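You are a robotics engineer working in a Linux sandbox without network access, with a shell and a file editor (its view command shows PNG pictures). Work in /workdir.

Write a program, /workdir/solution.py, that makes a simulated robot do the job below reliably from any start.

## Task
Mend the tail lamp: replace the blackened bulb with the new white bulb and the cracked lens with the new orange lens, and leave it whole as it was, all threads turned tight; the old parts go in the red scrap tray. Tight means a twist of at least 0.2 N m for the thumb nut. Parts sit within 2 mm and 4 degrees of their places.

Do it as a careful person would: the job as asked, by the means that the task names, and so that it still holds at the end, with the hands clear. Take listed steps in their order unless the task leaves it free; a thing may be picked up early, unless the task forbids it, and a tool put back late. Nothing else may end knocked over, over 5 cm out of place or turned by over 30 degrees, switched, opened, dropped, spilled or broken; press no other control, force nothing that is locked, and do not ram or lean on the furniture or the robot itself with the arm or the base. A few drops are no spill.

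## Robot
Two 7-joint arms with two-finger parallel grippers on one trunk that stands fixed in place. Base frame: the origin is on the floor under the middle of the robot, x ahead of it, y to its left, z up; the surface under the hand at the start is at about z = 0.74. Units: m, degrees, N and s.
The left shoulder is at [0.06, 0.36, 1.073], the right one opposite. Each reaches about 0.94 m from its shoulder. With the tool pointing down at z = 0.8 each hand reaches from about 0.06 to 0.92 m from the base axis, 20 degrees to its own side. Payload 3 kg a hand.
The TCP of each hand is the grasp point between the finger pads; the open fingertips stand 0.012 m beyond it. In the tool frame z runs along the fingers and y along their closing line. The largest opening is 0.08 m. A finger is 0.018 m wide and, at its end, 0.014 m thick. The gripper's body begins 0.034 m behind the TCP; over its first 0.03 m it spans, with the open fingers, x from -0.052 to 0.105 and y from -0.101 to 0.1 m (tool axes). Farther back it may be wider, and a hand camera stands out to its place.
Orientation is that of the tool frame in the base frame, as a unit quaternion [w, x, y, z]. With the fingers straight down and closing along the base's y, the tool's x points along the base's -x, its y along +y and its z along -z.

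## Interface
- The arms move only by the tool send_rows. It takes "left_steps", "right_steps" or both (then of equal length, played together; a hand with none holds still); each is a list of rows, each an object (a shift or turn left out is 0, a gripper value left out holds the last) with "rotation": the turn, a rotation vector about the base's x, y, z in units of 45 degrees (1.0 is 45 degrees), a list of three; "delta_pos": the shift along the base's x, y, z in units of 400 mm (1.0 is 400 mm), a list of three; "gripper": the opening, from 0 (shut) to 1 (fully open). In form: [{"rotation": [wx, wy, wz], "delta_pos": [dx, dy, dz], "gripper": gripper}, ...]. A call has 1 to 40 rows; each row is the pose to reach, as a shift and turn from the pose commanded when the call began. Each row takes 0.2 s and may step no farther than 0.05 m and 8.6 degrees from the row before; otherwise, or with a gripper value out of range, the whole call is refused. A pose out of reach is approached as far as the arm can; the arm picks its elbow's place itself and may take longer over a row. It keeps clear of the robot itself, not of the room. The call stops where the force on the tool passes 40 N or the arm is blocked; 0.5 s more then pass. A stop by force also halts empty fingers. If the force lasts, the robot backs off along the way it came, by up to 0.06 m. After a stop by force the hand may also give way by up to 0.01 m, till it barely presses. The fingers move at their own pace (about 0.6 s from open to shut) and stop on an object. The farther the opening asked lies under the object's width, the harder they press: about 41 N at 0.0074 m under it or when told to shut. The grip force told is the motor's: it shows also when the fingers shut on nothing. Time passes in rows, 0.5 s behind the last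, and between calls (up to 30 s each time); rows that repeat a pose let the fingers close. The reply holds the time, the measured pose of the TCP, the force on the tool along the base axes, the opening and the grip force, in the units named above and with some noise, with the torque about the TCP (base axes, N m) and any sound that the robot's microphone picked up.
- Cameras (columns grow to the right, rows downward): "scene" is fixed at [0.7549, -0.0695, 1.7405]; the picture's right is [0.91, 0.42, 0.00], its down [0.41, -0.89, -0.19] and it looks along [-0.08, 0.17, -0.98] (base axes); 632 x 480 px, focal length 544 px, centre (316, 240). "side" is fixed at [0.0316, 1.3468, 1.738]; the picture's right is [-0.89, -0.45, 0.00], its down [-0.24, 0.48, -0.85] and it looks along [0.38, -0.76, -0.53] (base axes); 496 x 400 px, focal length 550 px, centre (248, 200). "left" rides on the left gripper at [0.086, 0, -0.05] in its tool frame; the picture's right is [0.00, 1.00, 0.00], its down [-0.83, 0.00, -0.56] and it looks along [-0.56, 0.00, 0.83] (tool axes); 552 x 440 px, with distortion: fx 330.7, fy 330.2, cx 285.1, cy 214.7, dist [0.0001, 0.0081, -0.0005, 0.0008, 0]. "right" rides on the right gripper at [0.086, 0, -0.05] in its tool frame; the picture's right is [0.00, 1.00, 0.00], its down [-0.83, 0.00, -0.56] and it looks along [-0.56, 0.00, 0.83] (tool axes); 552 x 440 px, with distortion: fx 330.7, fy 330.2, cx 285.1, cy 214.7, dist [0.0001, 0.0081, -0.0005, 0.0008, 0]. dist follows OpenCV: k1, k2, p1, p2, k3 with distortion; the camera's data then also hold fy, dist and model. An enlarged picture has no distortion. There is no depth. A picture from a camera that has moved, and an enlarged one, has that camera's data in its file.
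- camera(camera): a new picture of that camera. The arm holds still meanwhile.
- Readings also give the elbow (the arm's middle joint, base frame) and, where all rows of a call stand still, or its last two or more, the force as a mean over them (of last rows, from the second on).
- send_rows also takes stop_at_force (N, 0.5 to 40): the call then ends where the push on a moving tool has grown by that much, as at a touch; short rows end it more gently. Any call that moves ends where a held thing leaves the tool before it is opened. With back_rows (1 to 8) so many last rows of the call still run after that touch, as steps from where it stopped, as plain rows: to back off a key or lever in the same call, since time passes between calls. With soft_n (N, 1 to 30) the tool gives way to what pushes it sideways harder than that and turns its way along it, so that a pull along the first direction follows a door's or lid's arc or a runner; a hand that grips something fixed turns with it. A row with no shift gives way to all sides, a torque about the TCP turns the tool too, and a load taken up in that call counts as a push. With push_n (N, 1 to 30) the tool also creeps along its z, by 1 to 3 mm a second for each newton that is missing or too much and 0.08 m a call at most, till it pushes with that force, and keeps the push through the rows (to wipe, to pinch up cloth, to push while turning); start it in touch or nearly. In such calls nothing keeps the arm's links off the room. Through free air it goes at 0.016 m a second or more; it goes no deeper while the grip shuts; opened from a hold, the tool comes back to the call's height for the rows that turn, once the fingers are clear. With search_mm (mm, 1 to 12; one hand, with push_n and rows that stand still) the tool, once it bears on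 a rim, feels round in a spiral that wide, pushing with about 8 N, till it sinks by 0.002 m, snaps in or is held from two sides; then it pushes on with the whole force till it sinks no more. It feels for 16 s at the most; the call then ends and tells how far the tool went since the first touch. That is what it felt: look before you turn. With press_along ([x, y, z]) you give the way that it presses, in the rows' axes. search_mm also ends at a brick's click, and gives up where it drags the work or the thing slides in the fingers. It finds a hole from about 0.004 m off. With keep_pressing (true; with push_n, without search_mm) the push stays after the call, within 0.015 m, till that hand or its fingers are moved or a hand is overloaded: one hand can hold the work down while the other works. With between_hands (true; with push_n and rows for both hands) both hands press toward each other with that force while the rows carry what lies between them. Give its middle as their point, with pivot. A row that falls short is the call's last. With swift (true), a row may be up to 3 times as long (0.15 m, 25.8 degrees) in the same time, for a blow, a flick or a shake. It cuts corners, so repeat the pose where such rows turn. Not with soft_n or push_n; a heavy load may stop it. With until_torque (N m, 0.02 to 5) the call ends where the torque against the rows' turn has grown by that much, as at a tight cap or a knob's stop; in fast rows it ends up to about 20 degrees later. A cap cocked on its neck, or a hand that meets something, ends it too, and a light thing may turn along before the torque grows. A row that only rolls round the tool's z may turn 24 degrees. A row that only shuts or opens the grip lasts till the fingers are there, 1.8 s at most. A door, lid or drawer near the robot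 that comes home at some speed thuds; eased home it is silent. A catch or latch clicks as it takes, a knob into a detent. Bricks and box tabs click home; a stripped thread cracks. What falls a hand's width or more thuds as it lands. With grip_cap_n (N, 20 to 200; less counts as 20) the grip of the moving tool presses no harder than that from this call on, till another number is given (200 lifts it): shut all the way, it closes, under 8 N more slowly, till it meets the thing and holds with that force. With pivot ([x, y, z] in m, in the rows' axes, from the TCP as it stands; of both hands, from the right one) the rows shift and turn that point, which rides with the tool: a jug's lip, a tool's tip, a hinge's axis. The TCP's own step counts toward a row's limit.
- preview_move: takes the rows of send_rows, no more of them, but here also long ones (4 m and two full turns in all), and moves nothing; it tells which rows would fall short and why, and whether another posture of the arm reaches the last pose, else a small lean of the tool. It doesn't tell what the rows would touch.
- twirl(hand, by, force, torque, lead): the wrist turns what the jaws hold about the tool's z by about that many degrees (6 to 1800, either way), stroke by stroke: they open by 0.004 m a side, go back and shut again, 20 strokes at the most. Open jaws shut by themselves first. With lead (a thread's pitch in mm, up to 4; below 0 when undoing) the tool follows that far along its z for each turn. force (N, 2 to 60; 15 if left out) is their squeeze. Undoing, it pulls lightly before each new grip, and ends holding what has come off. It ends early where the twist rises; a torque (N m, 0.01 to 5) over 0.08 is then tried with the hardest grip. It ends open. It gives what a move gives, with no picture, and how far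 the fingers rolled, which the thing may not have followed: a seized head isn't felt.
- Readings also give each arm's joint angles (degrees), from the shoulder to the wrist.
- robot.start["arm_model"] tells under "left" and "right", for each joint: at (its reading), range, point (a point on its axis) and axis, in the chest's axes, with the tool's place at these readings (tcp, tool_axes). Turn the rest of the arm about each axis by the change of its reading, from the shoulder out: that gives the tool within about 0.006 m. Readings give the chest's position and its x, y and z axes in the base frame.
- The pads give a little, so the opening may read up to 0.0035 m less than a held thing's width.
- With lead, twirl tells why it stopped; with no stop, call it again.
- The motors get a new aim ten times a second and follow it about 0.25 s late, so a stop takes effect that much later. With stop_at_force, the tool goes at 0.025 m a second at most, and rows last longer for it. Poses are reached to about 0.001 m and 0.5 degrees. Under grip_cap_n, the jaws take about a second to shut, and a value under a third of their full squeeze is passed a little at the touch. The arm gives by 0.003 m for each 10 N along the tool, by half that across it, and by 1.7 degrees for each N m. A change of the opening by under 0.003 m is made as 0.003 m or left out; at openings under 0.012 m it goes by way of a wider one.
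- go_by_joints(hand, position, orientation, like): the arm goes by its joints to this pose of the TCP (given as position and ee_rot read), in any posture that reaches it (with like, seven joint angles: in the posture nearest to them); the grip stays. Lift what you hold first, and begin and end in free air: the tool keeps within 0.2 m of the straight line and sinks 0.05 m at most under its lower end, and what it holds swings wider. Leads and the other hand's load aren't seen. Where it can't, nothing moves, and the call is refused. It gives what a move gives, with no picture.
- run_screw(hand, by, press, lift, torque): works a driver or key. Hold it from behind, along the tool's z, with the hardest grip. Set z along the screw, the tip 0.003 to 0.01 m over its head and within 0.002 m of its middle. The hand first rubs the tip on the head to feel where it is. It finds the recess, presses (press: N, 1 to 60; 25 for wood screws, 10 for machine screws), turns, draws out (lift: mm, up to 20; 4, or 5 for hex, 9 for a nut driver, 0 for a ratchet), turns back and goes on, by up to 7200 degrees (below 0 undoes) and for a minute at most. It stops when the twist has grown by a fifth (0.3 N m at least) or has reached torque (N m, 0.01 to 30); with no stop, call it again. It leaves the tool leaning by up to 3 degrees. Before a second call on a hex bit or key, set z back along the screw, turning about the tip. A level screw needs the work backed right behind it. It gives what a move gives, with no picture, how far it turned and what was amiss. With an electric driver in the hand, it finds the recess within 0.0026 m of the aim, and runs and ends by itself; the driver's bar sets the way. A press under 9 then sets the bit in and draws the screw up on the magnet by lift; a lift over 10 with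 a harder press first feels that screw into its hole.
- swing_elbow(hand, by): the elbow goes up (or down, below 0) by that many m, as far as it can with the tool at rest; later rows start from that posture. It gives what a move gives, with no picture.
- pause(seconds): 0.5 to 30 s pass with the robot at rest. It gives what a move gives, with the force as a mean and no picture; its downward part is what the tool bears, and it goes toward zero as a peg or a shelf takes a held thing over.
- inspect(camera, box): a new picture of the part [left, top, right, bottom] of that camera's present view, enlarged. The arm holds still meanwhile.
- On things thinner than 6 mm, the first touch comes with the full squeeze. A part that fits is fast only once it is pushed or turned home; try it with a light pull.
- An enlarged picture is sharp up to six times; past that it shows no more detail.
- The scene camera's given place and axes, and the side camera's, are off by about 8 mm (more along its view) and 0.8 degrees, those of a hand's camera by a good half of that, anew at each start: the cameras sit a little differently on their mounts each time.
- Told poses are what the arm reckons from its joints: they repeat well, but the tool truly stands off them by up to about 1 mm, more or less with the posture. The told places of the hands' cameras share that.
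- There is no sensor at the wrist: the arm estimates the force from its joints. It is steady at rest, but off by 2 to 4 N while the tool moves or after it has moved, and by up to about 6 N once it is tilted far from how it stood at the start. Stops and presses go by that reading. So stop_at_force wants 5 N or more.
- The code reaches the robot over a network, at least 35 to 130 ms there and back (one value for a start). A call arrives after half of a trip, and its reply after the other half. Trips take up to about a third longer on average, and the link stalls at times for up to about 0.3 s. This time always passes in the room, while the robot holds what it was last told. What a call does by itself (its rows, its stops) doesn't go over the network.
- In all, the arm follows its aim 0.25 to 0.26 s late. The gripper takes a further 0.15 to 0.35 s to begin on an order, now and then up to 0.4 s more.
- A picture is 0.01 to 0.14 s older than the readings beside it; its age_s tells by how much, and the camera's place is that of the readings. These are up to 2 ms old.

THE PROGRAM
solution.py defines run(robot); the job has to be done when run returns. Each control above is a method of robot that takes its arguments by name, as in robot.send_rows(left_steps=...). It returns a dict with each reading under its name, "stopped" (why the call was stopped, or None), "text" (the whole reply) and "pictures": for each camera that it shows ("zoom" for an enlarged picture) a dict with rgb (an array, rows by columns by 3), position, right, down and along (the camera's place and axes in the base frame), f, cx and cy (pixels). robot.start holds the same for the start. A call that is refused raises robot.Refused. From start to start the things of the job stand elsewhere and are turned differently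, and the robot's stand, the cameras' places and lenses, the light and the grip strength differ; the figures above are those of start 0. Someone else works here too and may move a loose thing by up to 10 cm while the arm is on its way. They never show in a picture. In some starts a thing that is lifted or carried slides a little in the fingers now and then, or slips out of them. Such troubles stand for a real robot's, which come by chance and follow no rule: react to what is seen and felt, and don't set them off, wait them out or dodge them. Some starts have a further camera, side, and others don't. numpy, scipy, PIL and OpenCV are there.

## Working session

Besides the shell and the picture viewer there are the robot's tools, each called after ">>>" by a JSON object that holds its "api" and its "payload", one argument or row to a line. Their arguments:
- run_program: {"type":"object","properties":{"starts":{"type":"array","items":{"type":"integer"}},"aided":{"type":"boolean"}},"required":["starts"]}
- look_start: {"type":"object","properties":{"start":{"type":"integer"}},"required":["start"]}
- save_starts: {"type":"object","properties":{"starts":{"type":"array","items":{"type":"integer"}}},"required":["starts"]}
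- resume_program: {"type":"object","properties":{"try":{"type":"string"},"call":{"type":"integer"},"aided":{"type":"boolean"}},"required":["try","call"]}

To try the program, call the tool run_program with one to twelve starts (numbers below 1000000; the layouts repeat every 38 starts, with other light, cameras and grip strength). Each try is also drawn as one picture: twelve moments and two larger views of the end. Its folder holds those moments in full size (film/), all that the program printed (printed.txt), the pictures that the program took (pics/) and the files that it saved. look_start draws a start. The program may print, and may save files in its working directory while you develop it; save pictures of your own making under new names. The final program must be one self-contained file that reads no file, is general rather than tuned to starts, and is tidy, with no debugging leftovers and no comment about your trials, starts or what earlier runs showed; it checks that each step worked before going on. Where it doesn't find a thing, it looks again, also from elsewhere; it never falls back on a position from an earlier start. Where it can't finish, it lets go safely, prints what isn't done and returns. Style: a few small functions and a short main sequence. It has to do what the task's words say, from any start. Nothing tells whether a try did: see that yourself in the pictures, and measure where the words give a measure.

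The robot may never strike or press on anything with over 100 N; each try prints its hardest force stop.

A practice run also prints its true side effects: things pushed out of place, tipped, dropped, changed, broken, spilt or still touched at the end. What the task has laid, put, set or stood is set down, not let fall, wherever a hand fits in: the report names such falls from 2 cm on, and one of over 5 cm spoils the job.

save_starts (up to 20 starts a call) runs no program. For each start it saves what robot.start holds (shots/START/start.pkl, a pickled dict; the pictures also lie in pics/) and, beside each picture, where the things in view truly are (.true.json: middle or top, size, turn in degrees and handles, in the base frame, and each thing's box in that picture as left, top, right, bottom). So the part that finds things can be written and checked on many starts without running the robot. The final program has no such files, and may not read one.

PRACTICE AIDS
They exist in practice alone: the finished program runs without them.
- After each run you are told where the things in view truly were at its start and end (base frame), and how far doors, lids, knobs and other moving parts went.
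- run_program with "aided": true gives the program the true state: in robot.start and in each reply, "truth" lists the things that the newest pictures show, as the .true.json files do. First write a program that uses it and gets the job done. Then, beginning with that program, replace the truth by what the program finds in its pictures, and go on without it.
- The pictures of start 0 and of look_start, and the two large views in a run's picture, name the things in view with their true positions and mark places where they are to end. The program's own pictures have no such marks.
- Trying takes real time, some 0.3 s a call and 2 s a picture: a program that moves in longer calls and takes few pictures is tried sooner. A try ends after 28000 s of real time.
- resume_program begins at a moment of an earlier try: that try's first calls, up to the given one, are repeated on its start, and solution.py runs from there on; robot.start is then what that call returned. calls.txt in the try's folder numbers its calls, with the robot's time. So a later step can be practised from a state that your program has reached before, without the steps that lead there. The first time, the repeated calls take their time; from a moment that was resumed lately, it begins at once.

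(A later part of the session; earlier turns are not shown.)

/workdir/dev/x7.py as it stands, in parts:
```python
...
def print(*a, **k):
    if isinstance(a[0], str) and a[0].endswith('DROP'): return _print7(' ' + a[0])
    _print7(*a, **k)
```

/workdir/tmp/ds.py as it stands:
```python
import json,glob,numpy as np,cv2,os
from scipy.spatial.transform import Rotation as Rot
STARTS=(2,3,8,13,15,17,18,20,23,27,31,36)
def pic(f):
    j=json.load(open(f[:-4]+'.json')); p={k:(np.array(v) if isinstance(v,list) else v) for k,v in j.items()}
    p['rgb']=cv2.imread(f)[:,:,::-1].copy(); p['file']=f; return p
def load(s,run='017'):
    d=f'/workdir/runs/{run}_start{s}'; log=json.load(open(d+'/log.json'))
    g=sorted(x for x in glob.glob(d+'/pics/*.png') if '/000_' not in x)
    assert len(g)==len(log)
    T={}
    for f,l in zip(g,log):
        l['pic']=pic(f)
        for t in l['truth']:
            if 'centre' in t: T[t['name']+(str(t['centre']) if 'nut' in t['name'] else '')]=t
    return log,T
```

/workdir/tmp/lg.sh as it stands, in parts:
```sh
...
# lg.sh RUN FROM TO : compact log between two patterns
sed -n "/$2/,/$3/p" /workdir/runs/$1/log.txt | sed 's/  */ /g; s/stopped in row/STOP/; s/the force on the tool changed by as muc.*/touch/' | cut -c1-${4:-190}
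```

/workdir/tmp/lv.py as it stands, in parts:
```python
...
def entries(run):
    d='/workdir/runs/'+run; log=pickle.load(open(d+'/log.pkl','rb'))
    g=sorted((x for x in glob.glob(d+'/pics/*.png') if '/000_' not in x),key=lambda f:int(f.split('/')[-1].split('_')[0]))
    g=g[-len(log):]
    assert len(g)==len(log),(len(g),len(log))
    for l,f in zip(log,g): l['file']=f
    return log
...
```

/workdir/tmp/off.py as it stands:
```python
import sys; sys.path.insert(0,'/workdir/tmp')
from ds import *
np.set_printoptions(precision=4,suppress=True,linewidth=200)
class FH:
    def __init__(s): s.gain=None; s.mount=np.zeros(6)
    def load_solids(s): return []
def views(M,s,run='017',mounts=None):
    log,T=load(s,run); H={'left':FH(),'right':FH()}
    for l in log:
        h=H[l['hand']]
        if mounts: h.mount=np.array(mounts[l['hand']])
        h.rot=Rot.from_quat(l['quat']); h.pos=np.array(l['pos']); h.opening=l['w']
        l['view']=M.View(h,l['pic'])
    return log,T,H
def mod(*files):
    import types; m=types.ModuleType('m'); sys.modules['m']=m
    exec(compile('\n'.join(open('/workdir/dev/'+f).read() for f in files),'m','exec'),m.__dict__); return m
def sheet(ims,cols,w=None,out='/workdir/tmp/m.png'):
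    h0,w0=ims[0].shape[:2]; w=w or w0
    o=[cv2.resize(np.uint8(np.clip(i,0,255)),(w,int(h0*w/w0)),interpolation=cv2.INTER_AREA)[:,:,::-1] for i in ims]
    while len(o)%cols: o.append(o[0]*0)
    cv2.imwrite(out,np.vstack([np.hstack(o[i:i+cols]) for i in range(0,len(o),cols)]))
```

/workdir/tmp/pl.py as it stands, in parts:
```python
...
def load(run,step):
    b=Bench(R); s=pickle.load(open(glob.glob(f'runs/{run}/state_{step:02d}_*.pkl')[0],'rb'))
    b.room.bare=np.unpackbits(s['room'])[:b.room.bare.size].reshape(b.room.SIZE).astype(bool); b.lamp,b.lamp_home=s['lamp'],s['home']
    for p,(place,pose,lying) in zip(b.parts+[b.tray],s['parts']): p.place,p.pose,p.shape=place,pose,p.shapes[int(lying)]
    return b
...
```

```bash
cd /workdir && for s in 2281 2284 2287 2290 2293 2296 2299 2302 2305 2308 2311; do echo "$s: $(grep -c '^dropped' runs/058_start$s/log.txt) drops; slides: $(grep -c 'slide make_room' runs/058_start$s/log.txt); $(grep '^dropped' runs/058_start$s/log.txt | awk '{print $2 $3}' | sed 's/\[.*//' | tr '\n' ' ')"; done; for s in 2290 2299 2302; do echo == $s; grep -A40 '^dropped blackened' runs/058_start$s/log.txt | grep -E '^dropped|SEARCHED|Trying|fit measure black' | sed 's/  */ /g' | cut -c1-200 | head -8; done
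```

```text
2281: 4 drops; slides: 2; bezel crackedlens newbulb bezel 
2284: 7 drops; slides: 0; thumbnut thumbnut crackedlens newbulb newlens bezel thumbnut 
2287: 6 drops; slides: 1; thumbnut bezel crackedlens blackenedbulb newlens thumbnut 
2290: 5 drops; slides: 3; thumbnut thumbnut bezel blackenedbulb thumbnut 
2293: 4 drops; slides: 0; bezel crackedlens newbulb bezel 
2296: 6 drops; slides: 1; thumbnut thumbnut crackedlens blackenedbulb newbulb bezel 
2299: 3 drops; slides: 1; bezel crackedlens blackenedbulb 
2302: 2 drops; slides: 0; bezel blackenedbulb 
2305: 6 drops; slides: 1; thumbnut bezel crackedlens blackenedbulb bezel thumbnut 
2308: 2 drops; slides: 0; bezel crackedlens 
2311: 6 drops; slides: 1; bezel crackedlens blackenedbulb newlens thumbnut thumbnut 
== 2290
dropped blackened bulb [0.6711 0.0557 0.8521] [-0.0048 0.0002 0.1121] #211
 Trying to scrap the blackened bulb: DROP
SEARCHED search_lamp blackened bulb 0.0 None true [0.672, 0.111, 0.776] -62.0 68 #220
 517.1 #222 fit measure blackened bulb [0.6842 0.1169 0.771 ] [0. 0. 0.] m 0.69 moved [-5.9 0.3 0. ] ('ERR', [12.2, 5.9], 0.776, -62.0, 68) 
 517.1 #222 fit measure blackened bulb [0.6961 0.1162 0.753 ] [191.1 0. 0. ] m 0.50 moved [-1.5 -0.4 0. ] ('ERR', [24.1, 5.2], 0.776, -62.0, 68) 
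 539.7 #239 fit measure blackened bulb [0.6662 0.0637 0.771 ] [0. 0. 0.] m 0.10 moved [-1.9 0.3 0. ] ('ERR', [40.2, 11.7], 0.776, -65.0, 68) 
 539.7 #239 fit measure blackened bulb [0.6068 0.036 0.753 ] [150.6 0. 0. ] m 0.42 moved [-10.4 -4.9 0. ] ('ERR', [-19.2, -16.0], 0.776, -65.0, 68) 
 544.1 #241 fit measure blackened bulb [0.6362 0.054 0.771 ] [0. 0. 0.] m 0.63 moved [-2.4 0.6 0. ] ('ERR', [10.2, 2.0], 0.776, -65.0, 68) 
== 2299
dropped blackened bulb [0.6738 0.0514 0.8529] [-0.0339 0.009 0.1129] #318
 Trying to scrap the blackened bulb: DROP
SEARCHED search_lamp blackened bulb 0.0 None true [0.677, 0.095, 0.773] -142.0 59 #327
 677.8 #329 fit measure blackened bulb [ 0.5888 -0.0344 0.771 ] [0. 0. 0.] m 0.37 moved [9.7 2.3 0. ] ('ERR', [-88.2, -129.4], 0.773, -142.0, 59) 
 677.8 #329 fit measure blackened bulb [0.6537 0.0907 0.753 ] [337.1 0. 0. ] m 0.39 moved [ 5.6 -4.6 0. ] ('ERR', [-23.3, -4.3], 0.773, -142.0, 59) 
 681.0 #331 fit measure blackened bulb [0.6798 0.1472 0.771 ] [0. 0. 0.] m 0.36 moved [ 1.7 -2.1 0. ] ('ERR', [2.8, 52.2], 0.773, -142.0, 59) 
 681.0 #331 fit measure blackened bulb [ 0.5217 -0.1074 0.753 ] [225.5 0. 0. ] m 0.44 moved [-0.4 -0.2 0. ] ('ERR', [-155.3, -202.4], 0.773, -142.0, 59) 
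 700.6 #344 fit measure blackened bulb [0.789 0.577 0.771] [0. 0. 0.] m 0.00 moved [0. 0. 0.] ('ERR', [112.0, 482.0], 0.773, -142.0, 59) 
== 2302
dropped blackened bulb [0.669 0.0774 0.8524] [-0.0166 0.0379 0.1124] #230
 Trying to scrap the blackened bulb: DROP
SEARCHED search_lamp blackened bulb 0.0 None true [0.646, 0.128, 0.772] -172.0 81 #240
 588.8 #242 fit measure blackened bulb [ 0.7043 -0.1199 0.771 ] [0. 0. 0.] m 0.29 moved [ 7.3 -0.2 0. ] ('ERR', [58.3, -247.9], 0.772, -172.0, 81) 
 591.8 #244 fit measure blackened bulb [0.541 0.223 0.771] [0. 0. 0.] m 0.05 moved [ 0. -0.8 0. ] ('ERR', [-105.0, 95.0], 0.772, -172.0, 81) 
 611.2 #257 fit measure blackened bulb [0.801 0.6775 0.771 ] [0. 0. 0.] m 0.00 moved [0. 0. 0.] ('ERR', [155.0, 549.5], 0.772, -172.0, 81) 
 611.2 #257 fit measure blackened bulb [0.518 0.197 0.753] [269. 0. 0.] m 0.26 moved [-4. 1. 0.] ('ERR', [-128.0, 69.0], 0.772, -172.0, 81) 
 611.2 #257 fit measure blackened bulb [0.6458 0.2117 0.771 ] [0. 0. 0.] m 0.19 moved [3.8 0.7 0. ] ('ERR', [-0.2, 83.7], 0.772, -172.0, 81) 
```

```bash
cd /workdir && cat tmp/mont.py | head -20; cat tmp/lv.py | head -40; for s in 2290 2299 2302; do python3 - <<EOF
import pickle,glob
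L=pickle.load(open('runs/058_start$s/log.pkl','rb')); P=sorted(p for p in glob.glob('runs/058_start$s/pics/*.png') if not p.split('/')[-1].startswith('000'))
n={2290:220,2299:327,2302:240}[$s]
print($s,len(L),len(P),[(l['n'],p.split('/')[-1]) for l,p in zip(L,P) if n-6<l['n']<=n])
EOF
done
```

```text
import sys,cv2,numpy as np,glob
def mont(files,out,cols=3,w=None):
    ims=[cv2.imread(f) for f in files]
    h0,w0=ims[0].shape[:2]
    w=w or w0; h=int(h0*w/w0)
    o=[]
    for f,im in zip(files,ims):
        im=cv2.resize(im,(w,h),interpolation=cv2.INTER_AREA)
        cv2.putText(im,f.split('/')[-1][:-4],(3,14),0,0.5,(0,255,255),1)
        o.append(im)
    while len(o)%cols: o.append(o[0]*0)
    cv2.imwrite(out,np.vstack([np.hstack(o[i:i+cols]) for i in range(0,len(o),cols)]))
if __name__=='__main__':
    mont(sys.argv[3:],'/workdir/tmp/m.png',int(sys.argv[1]),int(sys.argv[2]))
import sys,pickle,glob,json,types
sys.path.insert(0,'/workdir/tmp')
from off import mod,sheet
from ds import pic
import numpy as np,cv2
from scipy.spatial.transform import Rotation as Rot
np.set_printoptions(precision=4,suppress=True,linewidth=200)
def M(): return mod('p1.py','p2.py','p3.py','p4.py','p5.py')
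class R:
    start={'left_position':[0.5,0.3,0.95],'left_ee_rot':[0,0,1,0],'right_position':[0.4,-0.42,1.04],'right_ee_rot':[0,0,1,0],'left_gripper_width':0.04,'right_gripper_width':0.08}
def entries(run):
    d='/workdir/runs/'+run; log=pickle.load(open(d+'/log.pkl','rb'))
    g=sorted((x for x in glob.glob(d+'/pics/*.png') if '/000_' not in x),key=lambda f:int(f.split('/')[-1].split('_')[0]))
    g=g[-len(log):]
    assert len(g)==len(log),(len(g),len(log))
    for l,f in zip(log,g): l['file']=f
    return log
def bench(m,l,**k):
    b=m.Bench(R); h=b.left if l['hand']=='left' else b.right; n=h.name
    h.readings.update({n+'_position':l['pos'],n+'_ee_rot':np.roll(l['quat'],1),n+'_gripper_width':l['w']})
    h.mount,h.gain=l['mount'],l['gain']; b.lamp=l['lamp']
    for p,(place,pose,lying) in zip(b.parts,l['places']): p.place,p.pose,p.shape=place,pose,p.shapes[int(lying)]
    if l['load']: h.load,h.hang,h.load_turn=b.parts[l['load'][0]],l['load'][1],Rot.from_quat(l['load'][2])
    P=pic(l['file']); v=m.View(h,P,**k); v.rgb=P['rgb']
    return b,h,v
def draw(m,v,solids,pose,im=None,col=(0,255,0),k=2):
    if im is None: im=cv2.resize(v.rgb,None,fx=k,fy=k,interpolation=cv2.INTER_CUBIC)
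    pts,_=m.outline(v,solids,pose,v.hand.mount)
    for p in v.pixels(m.placed(pts,pose)): cv2.circle(im,tuple(np.int32(np.rint((p+0.5)*k-0.5))),1,col,-1)
    return im
def true(l,name):
    return [t for t in l['truth'] or [] if t['name']==name and 'centre' in t]
2290 102 102 [(218, '254_left.png'), (220, '256_left.png')]
2299 112 112 [(325, '366_left.png'), (327, '368_left.png')]
2302 89 89 [(238, '275_left.png'), (240, '277_left.png')]
```

```bash
cd /workdir && python3 tmp/mont.py 3 552 runs/058_start2290/pics/254_left.png runs/058_start2299/pics/366_left.png runs/058_start2302/pics/275_left.png runs/058_start2290/pics/256_left.png runs/058_start2299/pics/368_left.png runs/058_start2302/pics/277_left.png
```

```text
(no output)
```

View /workdir/tmp/m.png

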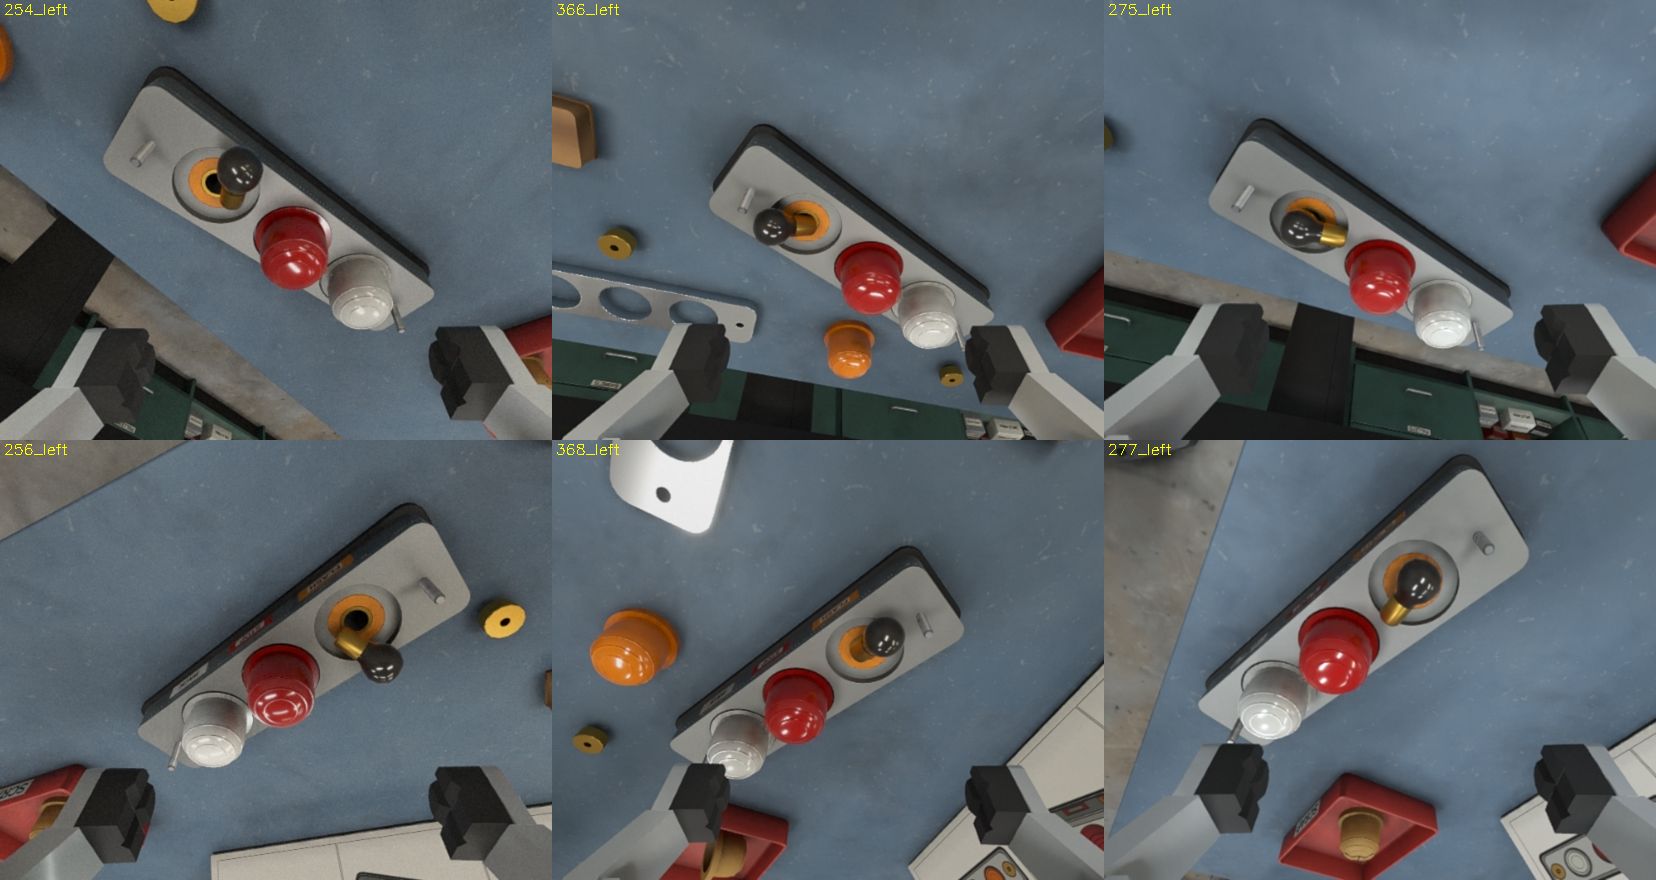

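```bash
cd /workdir && grep -A60 '^dropped cracked' runs/058_start2308/log.txt | grep -E '^dropped|SEARCHED|Trying|fit measure' | sed 's/  */ /g' | cut -c1-170 | head -16; echo; grep -A400 '^dropped bezel' runs/058_start2296/log.txt | grep -E '^dropped|SEARCHED|Trying|fit measure|HOLD|plan|pick_askew|lower' | sed 's/  */ /g; s/stopped in row/STOP/; s/the force on the tool changed by as muc.*/touch/' | cut -c1-190 | head -30; python3 - <<EOF
import pickle,glob,sys
sys.path.insert(0,'tmp')
from lv import *
for run,name in (('058_start2308','cracked lens'),('058_start2296','chrome bezel')):
    L=entries(run); print([(l['n'],l['file'].split('/')[-1]) for l in L[-60:] if any(p[0] in('lost','astray') for p in l['places'])][:14])
EOF
```

```text
dropped cracked lens [ 0.5917 -0.1079 0.8419] [0.1003 0.0052 0.1019] #147
 Trying to scrap the cracked lens: DROP
SEARCHED search_lamp cracked lens 0.23 [ 0.6091 -0.1437 0.7639 279.573 0.6816 0.5382] true [0.612, -0.152, 0.76] 100.0 180 #157
 433.7 #162 fit measure scrap tray [ 0.6194 -0.2558 0.74 ] [89.9 0. 0. ] m 0.93 moved [-2.9 -1.3 0. ] ('ERR', [-0.6, -0.8], 0.755, -90.0, 0) 
 435.6 #164 fit measure cracked lens [ 0.469 -0.124 0.74 ] [0. 0. 0.] m 0.22 moved [ 2.3 -7.9 0. ] ('ERR', [-143.0, 28.0], 0.76, 100.0, 180) 
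 435.6 #164 fit measure cracked lens [ 0.4571 -0.1067 0.74 ] [96.1 0. 0. ] m 0.20 moved [-9.6 9.4 0. ] ('ERR', [-154.9, 45.3], 0.76, 100.0, 180) 
 435.6 #164 fit measure cracked lens [ 0.464 -0.1093 0.74 ] [0. 0. 0.] m 0.06 moved [-2.7 6.8 0. ] ('ERR', [-148.0, 42.7], 0.76, 100.0, 180) 
 438.8 #166 fit measure cracked lens [ 0.4727 -0.1168 0.74 ] [0. 0. 0.] m 0.00 moved [0. 0. 0.] ('ERR', [-139.3, 35.2], 0.76, 100.0, 180) 
 438.8 #166 fit measure cracked lens [ 0.4711 -0.0951 0.74 ] [252.1 0. 0. ] m 0.21 moved [-1.6 21.7 0. ] ('ERR', [-140.9, 56.9], 0.76, 100.0, 180) 
 438.8 #166 fit measure cracked lens [ 0.4781 -0.1171 0.74 ] [0. 0. 0.] m 0.09 moved [ 5.4 -0.2 0. ] ('ERR', [-133.9, 34.9], 0.76, 100.0, 180) 
 460.9 #180 fit measure cracked lens [0.6357 0.4088 0.74 ] [0. 0. 0.] m 0.45 moved [-1.2 -3.5 0. ] ('ERR', [23.7, 560.8], 0.76, 100.0, 180) 
 460.9 #180 fit measure cracked lens [0.6406 0.4143 0.74 ] [191.7 0. 0. ] m 0.48 moved [3.7 2. 0. ] ('ERR', [28.6, 566.3], 0.76, 100.0, 180) 
 460.9 #180 fit measure cracked lens [0.631 0.4126 0.74 ] [0. 0. 0.] m 0.30 moved [-5.9 0.3 0. ] ('ERR', [19.0, 564.6], 0.76, 100.0, 180) 
 460.9 #180 fit measure cracked lens [0.6456 0.2592 0.74 ] [0. 0. 0.] m 0.35 moved [ 8.2 -0.5 0. ] ('ERR', [33.6, 411.2], 0.76, 100.0, 180) 
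 460.9 #180 fit measure cracked lens [0.6351 0.2596 0.74 ] [-1. 0. 0.] m 0.50 moved [-2.2 -0. 0. ] ('ERR', [23.1, 411.6], 0.76, 100.0, 180) 
 460.9 #180 fit measure cracked lens [0.6354 0.2631 0.74 ] [0. 0. 0.] m 0.24 moved [-1.9 3.4 0. ] ('ERR', [23.4, 415.1], 0.76, 100.0, 180) 

dropped bezel [0.6023 0.3034 0.8189] [-0.2268 0.0415 0.0789] #425
 Trying to put the bezel back: DROP
SEARCHED search_askew bezel 1.0 [ 0.6019 0.3218 0.7474 -69.7739 -5.7685 15.5992] true [0.603, 0.324, 0.753] -70.0 17 #432
 814.2 #433 l send7<travel<pick_askew [0.6186 0.3276 0.8078] [-69.8 -0.3] F [-1.7, 0.0, -0.7] Tz 0.18 w 0.0746 j3 5 
 817.6 #437 l send7<shift<pick_askew [0.6186 0.3287 0.8095] [-69.6 0.4] F [0.9, -0.5, -1.1] Tz -0.06 w 0.0746 j3 9 
 820.4 #438 l send7<shift<pick_askew [0.6079 0.3243 0.7662] [-69.6 0.3] F [-1.0, -1.4, -1.4] Tz 0.11 w 0.0746 j3 9 STOP 6 (left hand): touch
Trying to put the bezel back: the hand met something on its way to the bezel
SEARCHED search_askew bezel 1.0 [ 0.602 0.322 0.7479 -69.7575 -5.7517 15.8262] true [0.603, 0.324, 0.753] -70.0 17 #445
 831.3 #446 l send7<travel<pick_askew [0.6022 0.3759 0.8093] [-69.8 0.1] F [-0.4, -1.3, -1.9] Tz -0.03 w 0.0746 j3 11 
 834.6 #450 l send7<shift<pick_askew [0.6023 0.375 0.8096] [-69.9 0.1] F [-1.7, -1.1, -3.2] Tz -0.02 w 0.0746 j3 15 
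 837.3 #451 l send7<shift<pick_askew [0.5907 0.3706 0.7665] [-69.9 0. ] F [-1.1, -0.1, -1.5] Tz 0.2 w 0.0746 j3 14 STOP 6 (left hand): touch
Trying to put the bezel back: the hand met something on its way to the bezel
SEARCHED search_askew bezel 1.0 [ 0.6022 0.3218 0.7479 -69.7986 -5.8378 15.7421] true [0.603, 0.324, 0.753] -70.0 17 #458
 848.0 #459 l send7<travel<pick_askew [0.6093 0.3571 0.8091] [20.4 0.1] F [1.1, 0.3, -1.9] Tz -0.01 w 0.0436 j3 10 
 851.5 #463 l send7<shift<pick_askew [0.6085 0.3569 0.8086] [ 19.7 -16.8] F [-1.5, 0.1, -2.9] Tz 0.08 w 0.0436 j3 16 
 854.4 #464 l send7<shift<pick_askew [0.597 0.3528 0.7653] [ 19.9 -16.7] F [-1.7, -1.3, -1.5] Tz 0.15 w 0.0436 j3 15 STOP 5 (left hand): touch
Trying to put the bezel back: the hand met something on its way to the bezel
SEARCHED search_askew bezel 1.0 [ 0.6014 0.321 0.7478 -69.7347 -5.8405 15.878 ] true [0.603, 0.323, 0.753] -70.0 17 #471
 870.1 #472 l send7<travel<pick_askew [0.6084 0.357 0.8086] [-160.1 -0.4] F [0.9, -1.7, -2.6] Tz 0.08 w 0.0436 j3 36 
 873.4 #476 l send7<shift<pick_askew [0.6075 0.3561 0.809 ] [-159.6 17. ] F [0.0, 0.2, -3.0] Tz -0.02 w 0.0436 j3 41 
 876.2 #477 l send7<shift<pick_askew [0.5967 0.3523 0.7656] [-159.5 17. ] F [-1.1, -1.6, -3.0] Tz -0.01 w 0.0436 j3 38 STOP 5 (left hand): touch
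Trying to put the bezel back: the hand met something on its way to the bezel
SEARCHED search_askew bezel 1.0 [ 0.5975 0.3196 0.748 -69.9189 -5.7847 15.8633] true [0.599, 0.322, 0.753] -70.0 17 #484
 888.7 #485 l send7<travel<pick_askew [0.5978 0.374 0.8091] [110.4 -0.3] F [-0.8, -0.1, -3.8] Tz -0.08 w 0.0746 j3 11 
 892.1 #489 l send7<shift<pick_askew [0.5975 0.3725 0.8094] [109.6 -0.4] F [-0.8, -0.5, -3.9] Tz -0.04 w 0.0746 j3 10 
 894.8 #490 l send7<shift<pick_askew [0.5856 0.3682 0.7665] [109.7 -0.4] F [-1.6, -1.4, -3.0] Tz -0.01 w 0.0746 j3 9 STOP 6 (left hand): touch
Trying to put the bezel back: the hand met something on its way to the bezel
SEARCHED search_askew bezel 0.99 [ 0.5976 0.3196 0.7479 -69.912 -5.82 15.9117] true [0.599, 0.322, 0.753] -70.0 17 #498
 911.3 #499 l send7<travel<pick_askew [0.6258 0.2979 0.8095] [20. -0.3] F [0.3, 0.2, -3.3] Tz -0.04 w 0.0436 j3 25 
 915.4 #503 l send7<shift<pick_askew [0.6252 0.2966 0.8086] [ 19.8 -16.8] F [-1.9, -2.2, -3.4] Tz -0.26 w 0.0436 j3 30 
[(164, '195_right.png'), (166, '197_right.png'), (170, '201_left.png'), (172, '203_left.png'), (174, '206_left.png'), (178, '210_right.png'), (180, '212_right.png'), (186, '218_left.png'), (188, '221_left.png'), (193, '226_right.png'), (195, '228_right.png'), (200, '233_left.png'), (202, '235_left.png'), (204, '238_left.png')]
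[(112, '141_left.png'), (114, '143_left.png'), (118, '147_right.png'), (203, '238_left.png'), (205, '240_left.png'), (210, '245_right.png'), (281, '320_left.png'), (283, '322_left.png'), (285, '324_left.png'), (325, '366_left.png'), (430, '475_left.png'), (432, '477_left.png'), (443, '488_left.png'), (445, '490_left.png')]
```

```bash
cd /workdir && python3 tmp/mont.py 2 552 runs/058_start2308/pics/195_right.png runs/058_start2308/pics/197_right.png runs/058_start2296/pics/475_left.png runs/058_start2296/pics/477_left.png
```

```text
(no output)
```

View /workdir/tmp/m.png

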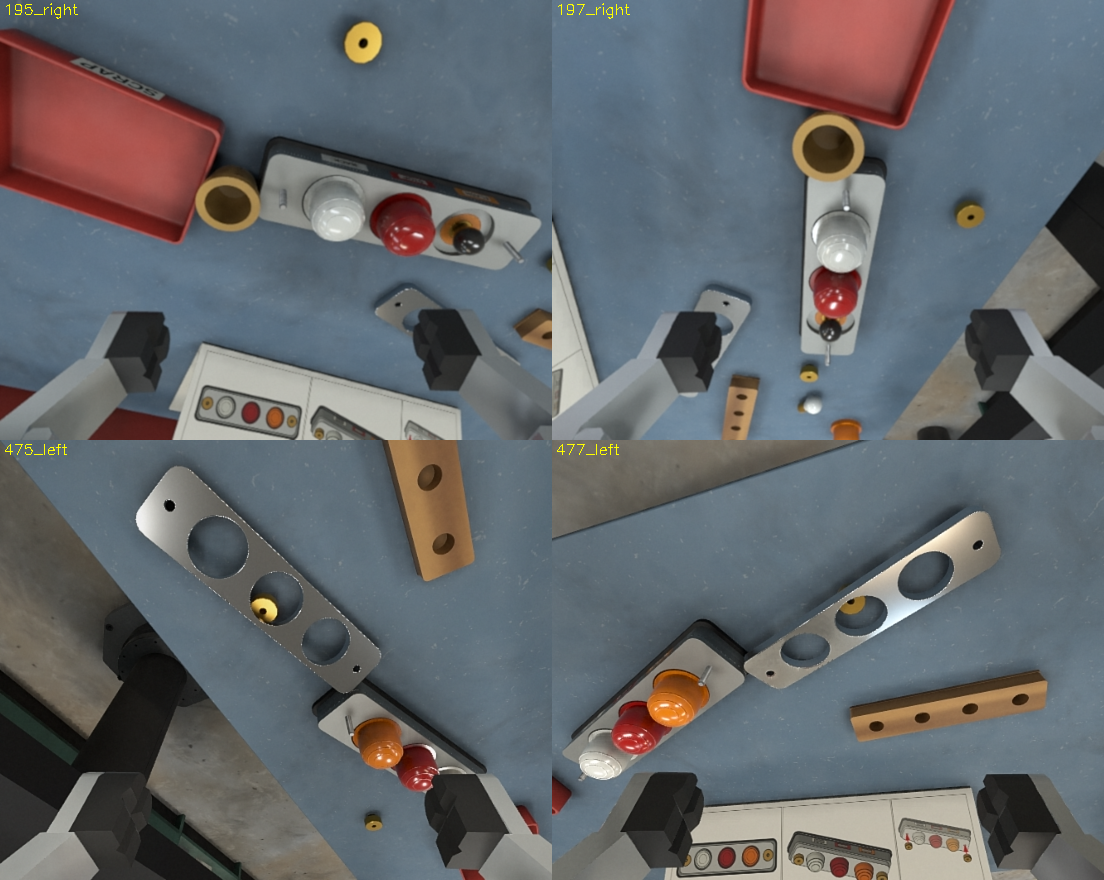

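```bash
cd /workdir && for s in 2287 2293; do echo == $s; grep -E '^dropped bezel|SEARCHED search_askew|fit measure bezel|held bezel|===== .*bezel' runs/058_start$s/log.txt | sed 's/  */ /g' | cut -c1-170 | head -14; done; wc -l tmp/t_all.py tmp/off.py; head -c 2500 tmp/t_all.py; nproc
```

```text
== 2287
===== 338.0 #113 take_off_bezel []
dropped bezel [0.5183 0.1005 0.8305] [0.0548 0.0155 0.0905] #129
SEARCHED search_askew bezel 0.99 [ 0.5991 0.1226 0.7398 -474.8706 0.0588 -0.0599] true [0.6, 0.124, 0.745] -115.0 180 #136
===== 772.6 #411 fit_bezel []
 777.1 #415 fit measure bezel [ 0.4807 -0.1409 0.74 ] [65.1 0. 0. ] m 0.97 moved [-0.7 -1. 0. ] ('ERR', [-119.3, -264.9], 0.745, -115.0, 180) 
 787.5 held bezel true offset [0.4 0. 8.6] hang [-0. 0. 14.] yaw 65.0 -115 tilt 179
== 2293
===== 350.1 #114 take_off_bezel []
dropped bezel [0.6786 0.1419 0.8287] [-0.1158 -0.0126 0.0887] #126
SEARCHED search_askew bezel 0.91 [ 0.6163 0.0957 0.7399 -100.4822 0.0088 0.7322] true [0.616, 0.096, 0.745] -101.0 0 #133
===== 818.7 #405 fit_bezel []
 823.5 #409 fit measure bezel [0.6914 0.476 0.74 ] [129.4 0. 0. ] m 0.96 moved [ 0. -0.7 0. ] ('ERR', [0.4, 0.0], 0.745, -51.0, 0) 
dropped bezel [0.6717 0.389 0.8015] [-0.357 -0.0649 0.0615] #418
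SEARCHED search_askew bezel 0.99 [ 0.6827 0.4173 0.7472 -60.5254 -7.4858 13.6375] true [0.683, 0.418, 0.753] -61.0 16 #425
 882.9 #442 fit measure bezel [0.6916 0.4752 0.74 ] [129.5 0. 0. ] m 0.98 moved [0.1 0. 0. ] ('ERR', [0.6, 0.2], 0.745, 129.0, 0) 
 894.3 held bezel true offset [ 0.3 -0.4 7.6] hang [ 0.1 0. 13.3] yaw 80.0 -100 tilt 0
  24 tmp/t_all.py
  22 tmp/off.py
  46 total
import sys,re,time,glob; sys.path.insert(0,'tmp')
from lv import *
from multiprocessing import Pool
def one(s):
    m=M(); out=[]
    txt=open('runs/%s/log.txt'%s).read()
    ev=re.findall(r'SEARCHED (search_\w+) bezel ([\d.]+).*#(\d+)',txt)
    ns=[(int(n),k) for i,(k,sc,n) in enumerate(ev) if k=='search_askew' or float(sc)>=0.62]
    L=entries(s); seen=set()
    for n,k in ns:
        ls=[l for l in L if l['n']<=n][-2:]
        t=[x for l in ls for x in true(l,'chrome bezel')]
        key=t and (tuple(np.round(t[-1]['centre'],2)),t[-1]['tilt']//5)
        if not t or key in seen: continue
        seen.add(key)
        bs=[bench(m,l) for l in ls]; b=bs[0][0]; vs=iter([x[2] for x in bs])
        b.look_down=lambda *a,**k: next(vs)
        t0=time.time(); r=b.search_askew(b.bezel)
        c=m.placed([0,0,0.005],r[1]); tt=t[-1]['tilt']; tt=min(tt,180-tt)
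        out.append('%s %d %s score %.2f err %.1f tilt %.0f true %d z %.3f  %.1fs'%(s,n,k[7:],r[0],1000*np.linalg.norm(c-t[-1]['centre']),np.hypot(*r[1][4:]),tt,t[-1]['centre'][2],time.time()-t0))
    return out
runs=[x.split('/')[-1] for p in sys.argv[1:] for x in sorted(glob.glob('runs/%s_*'%p))]
with Pool(4) as P:
    for o in P.map(one,runs): print('\n'.join(o))
2
```

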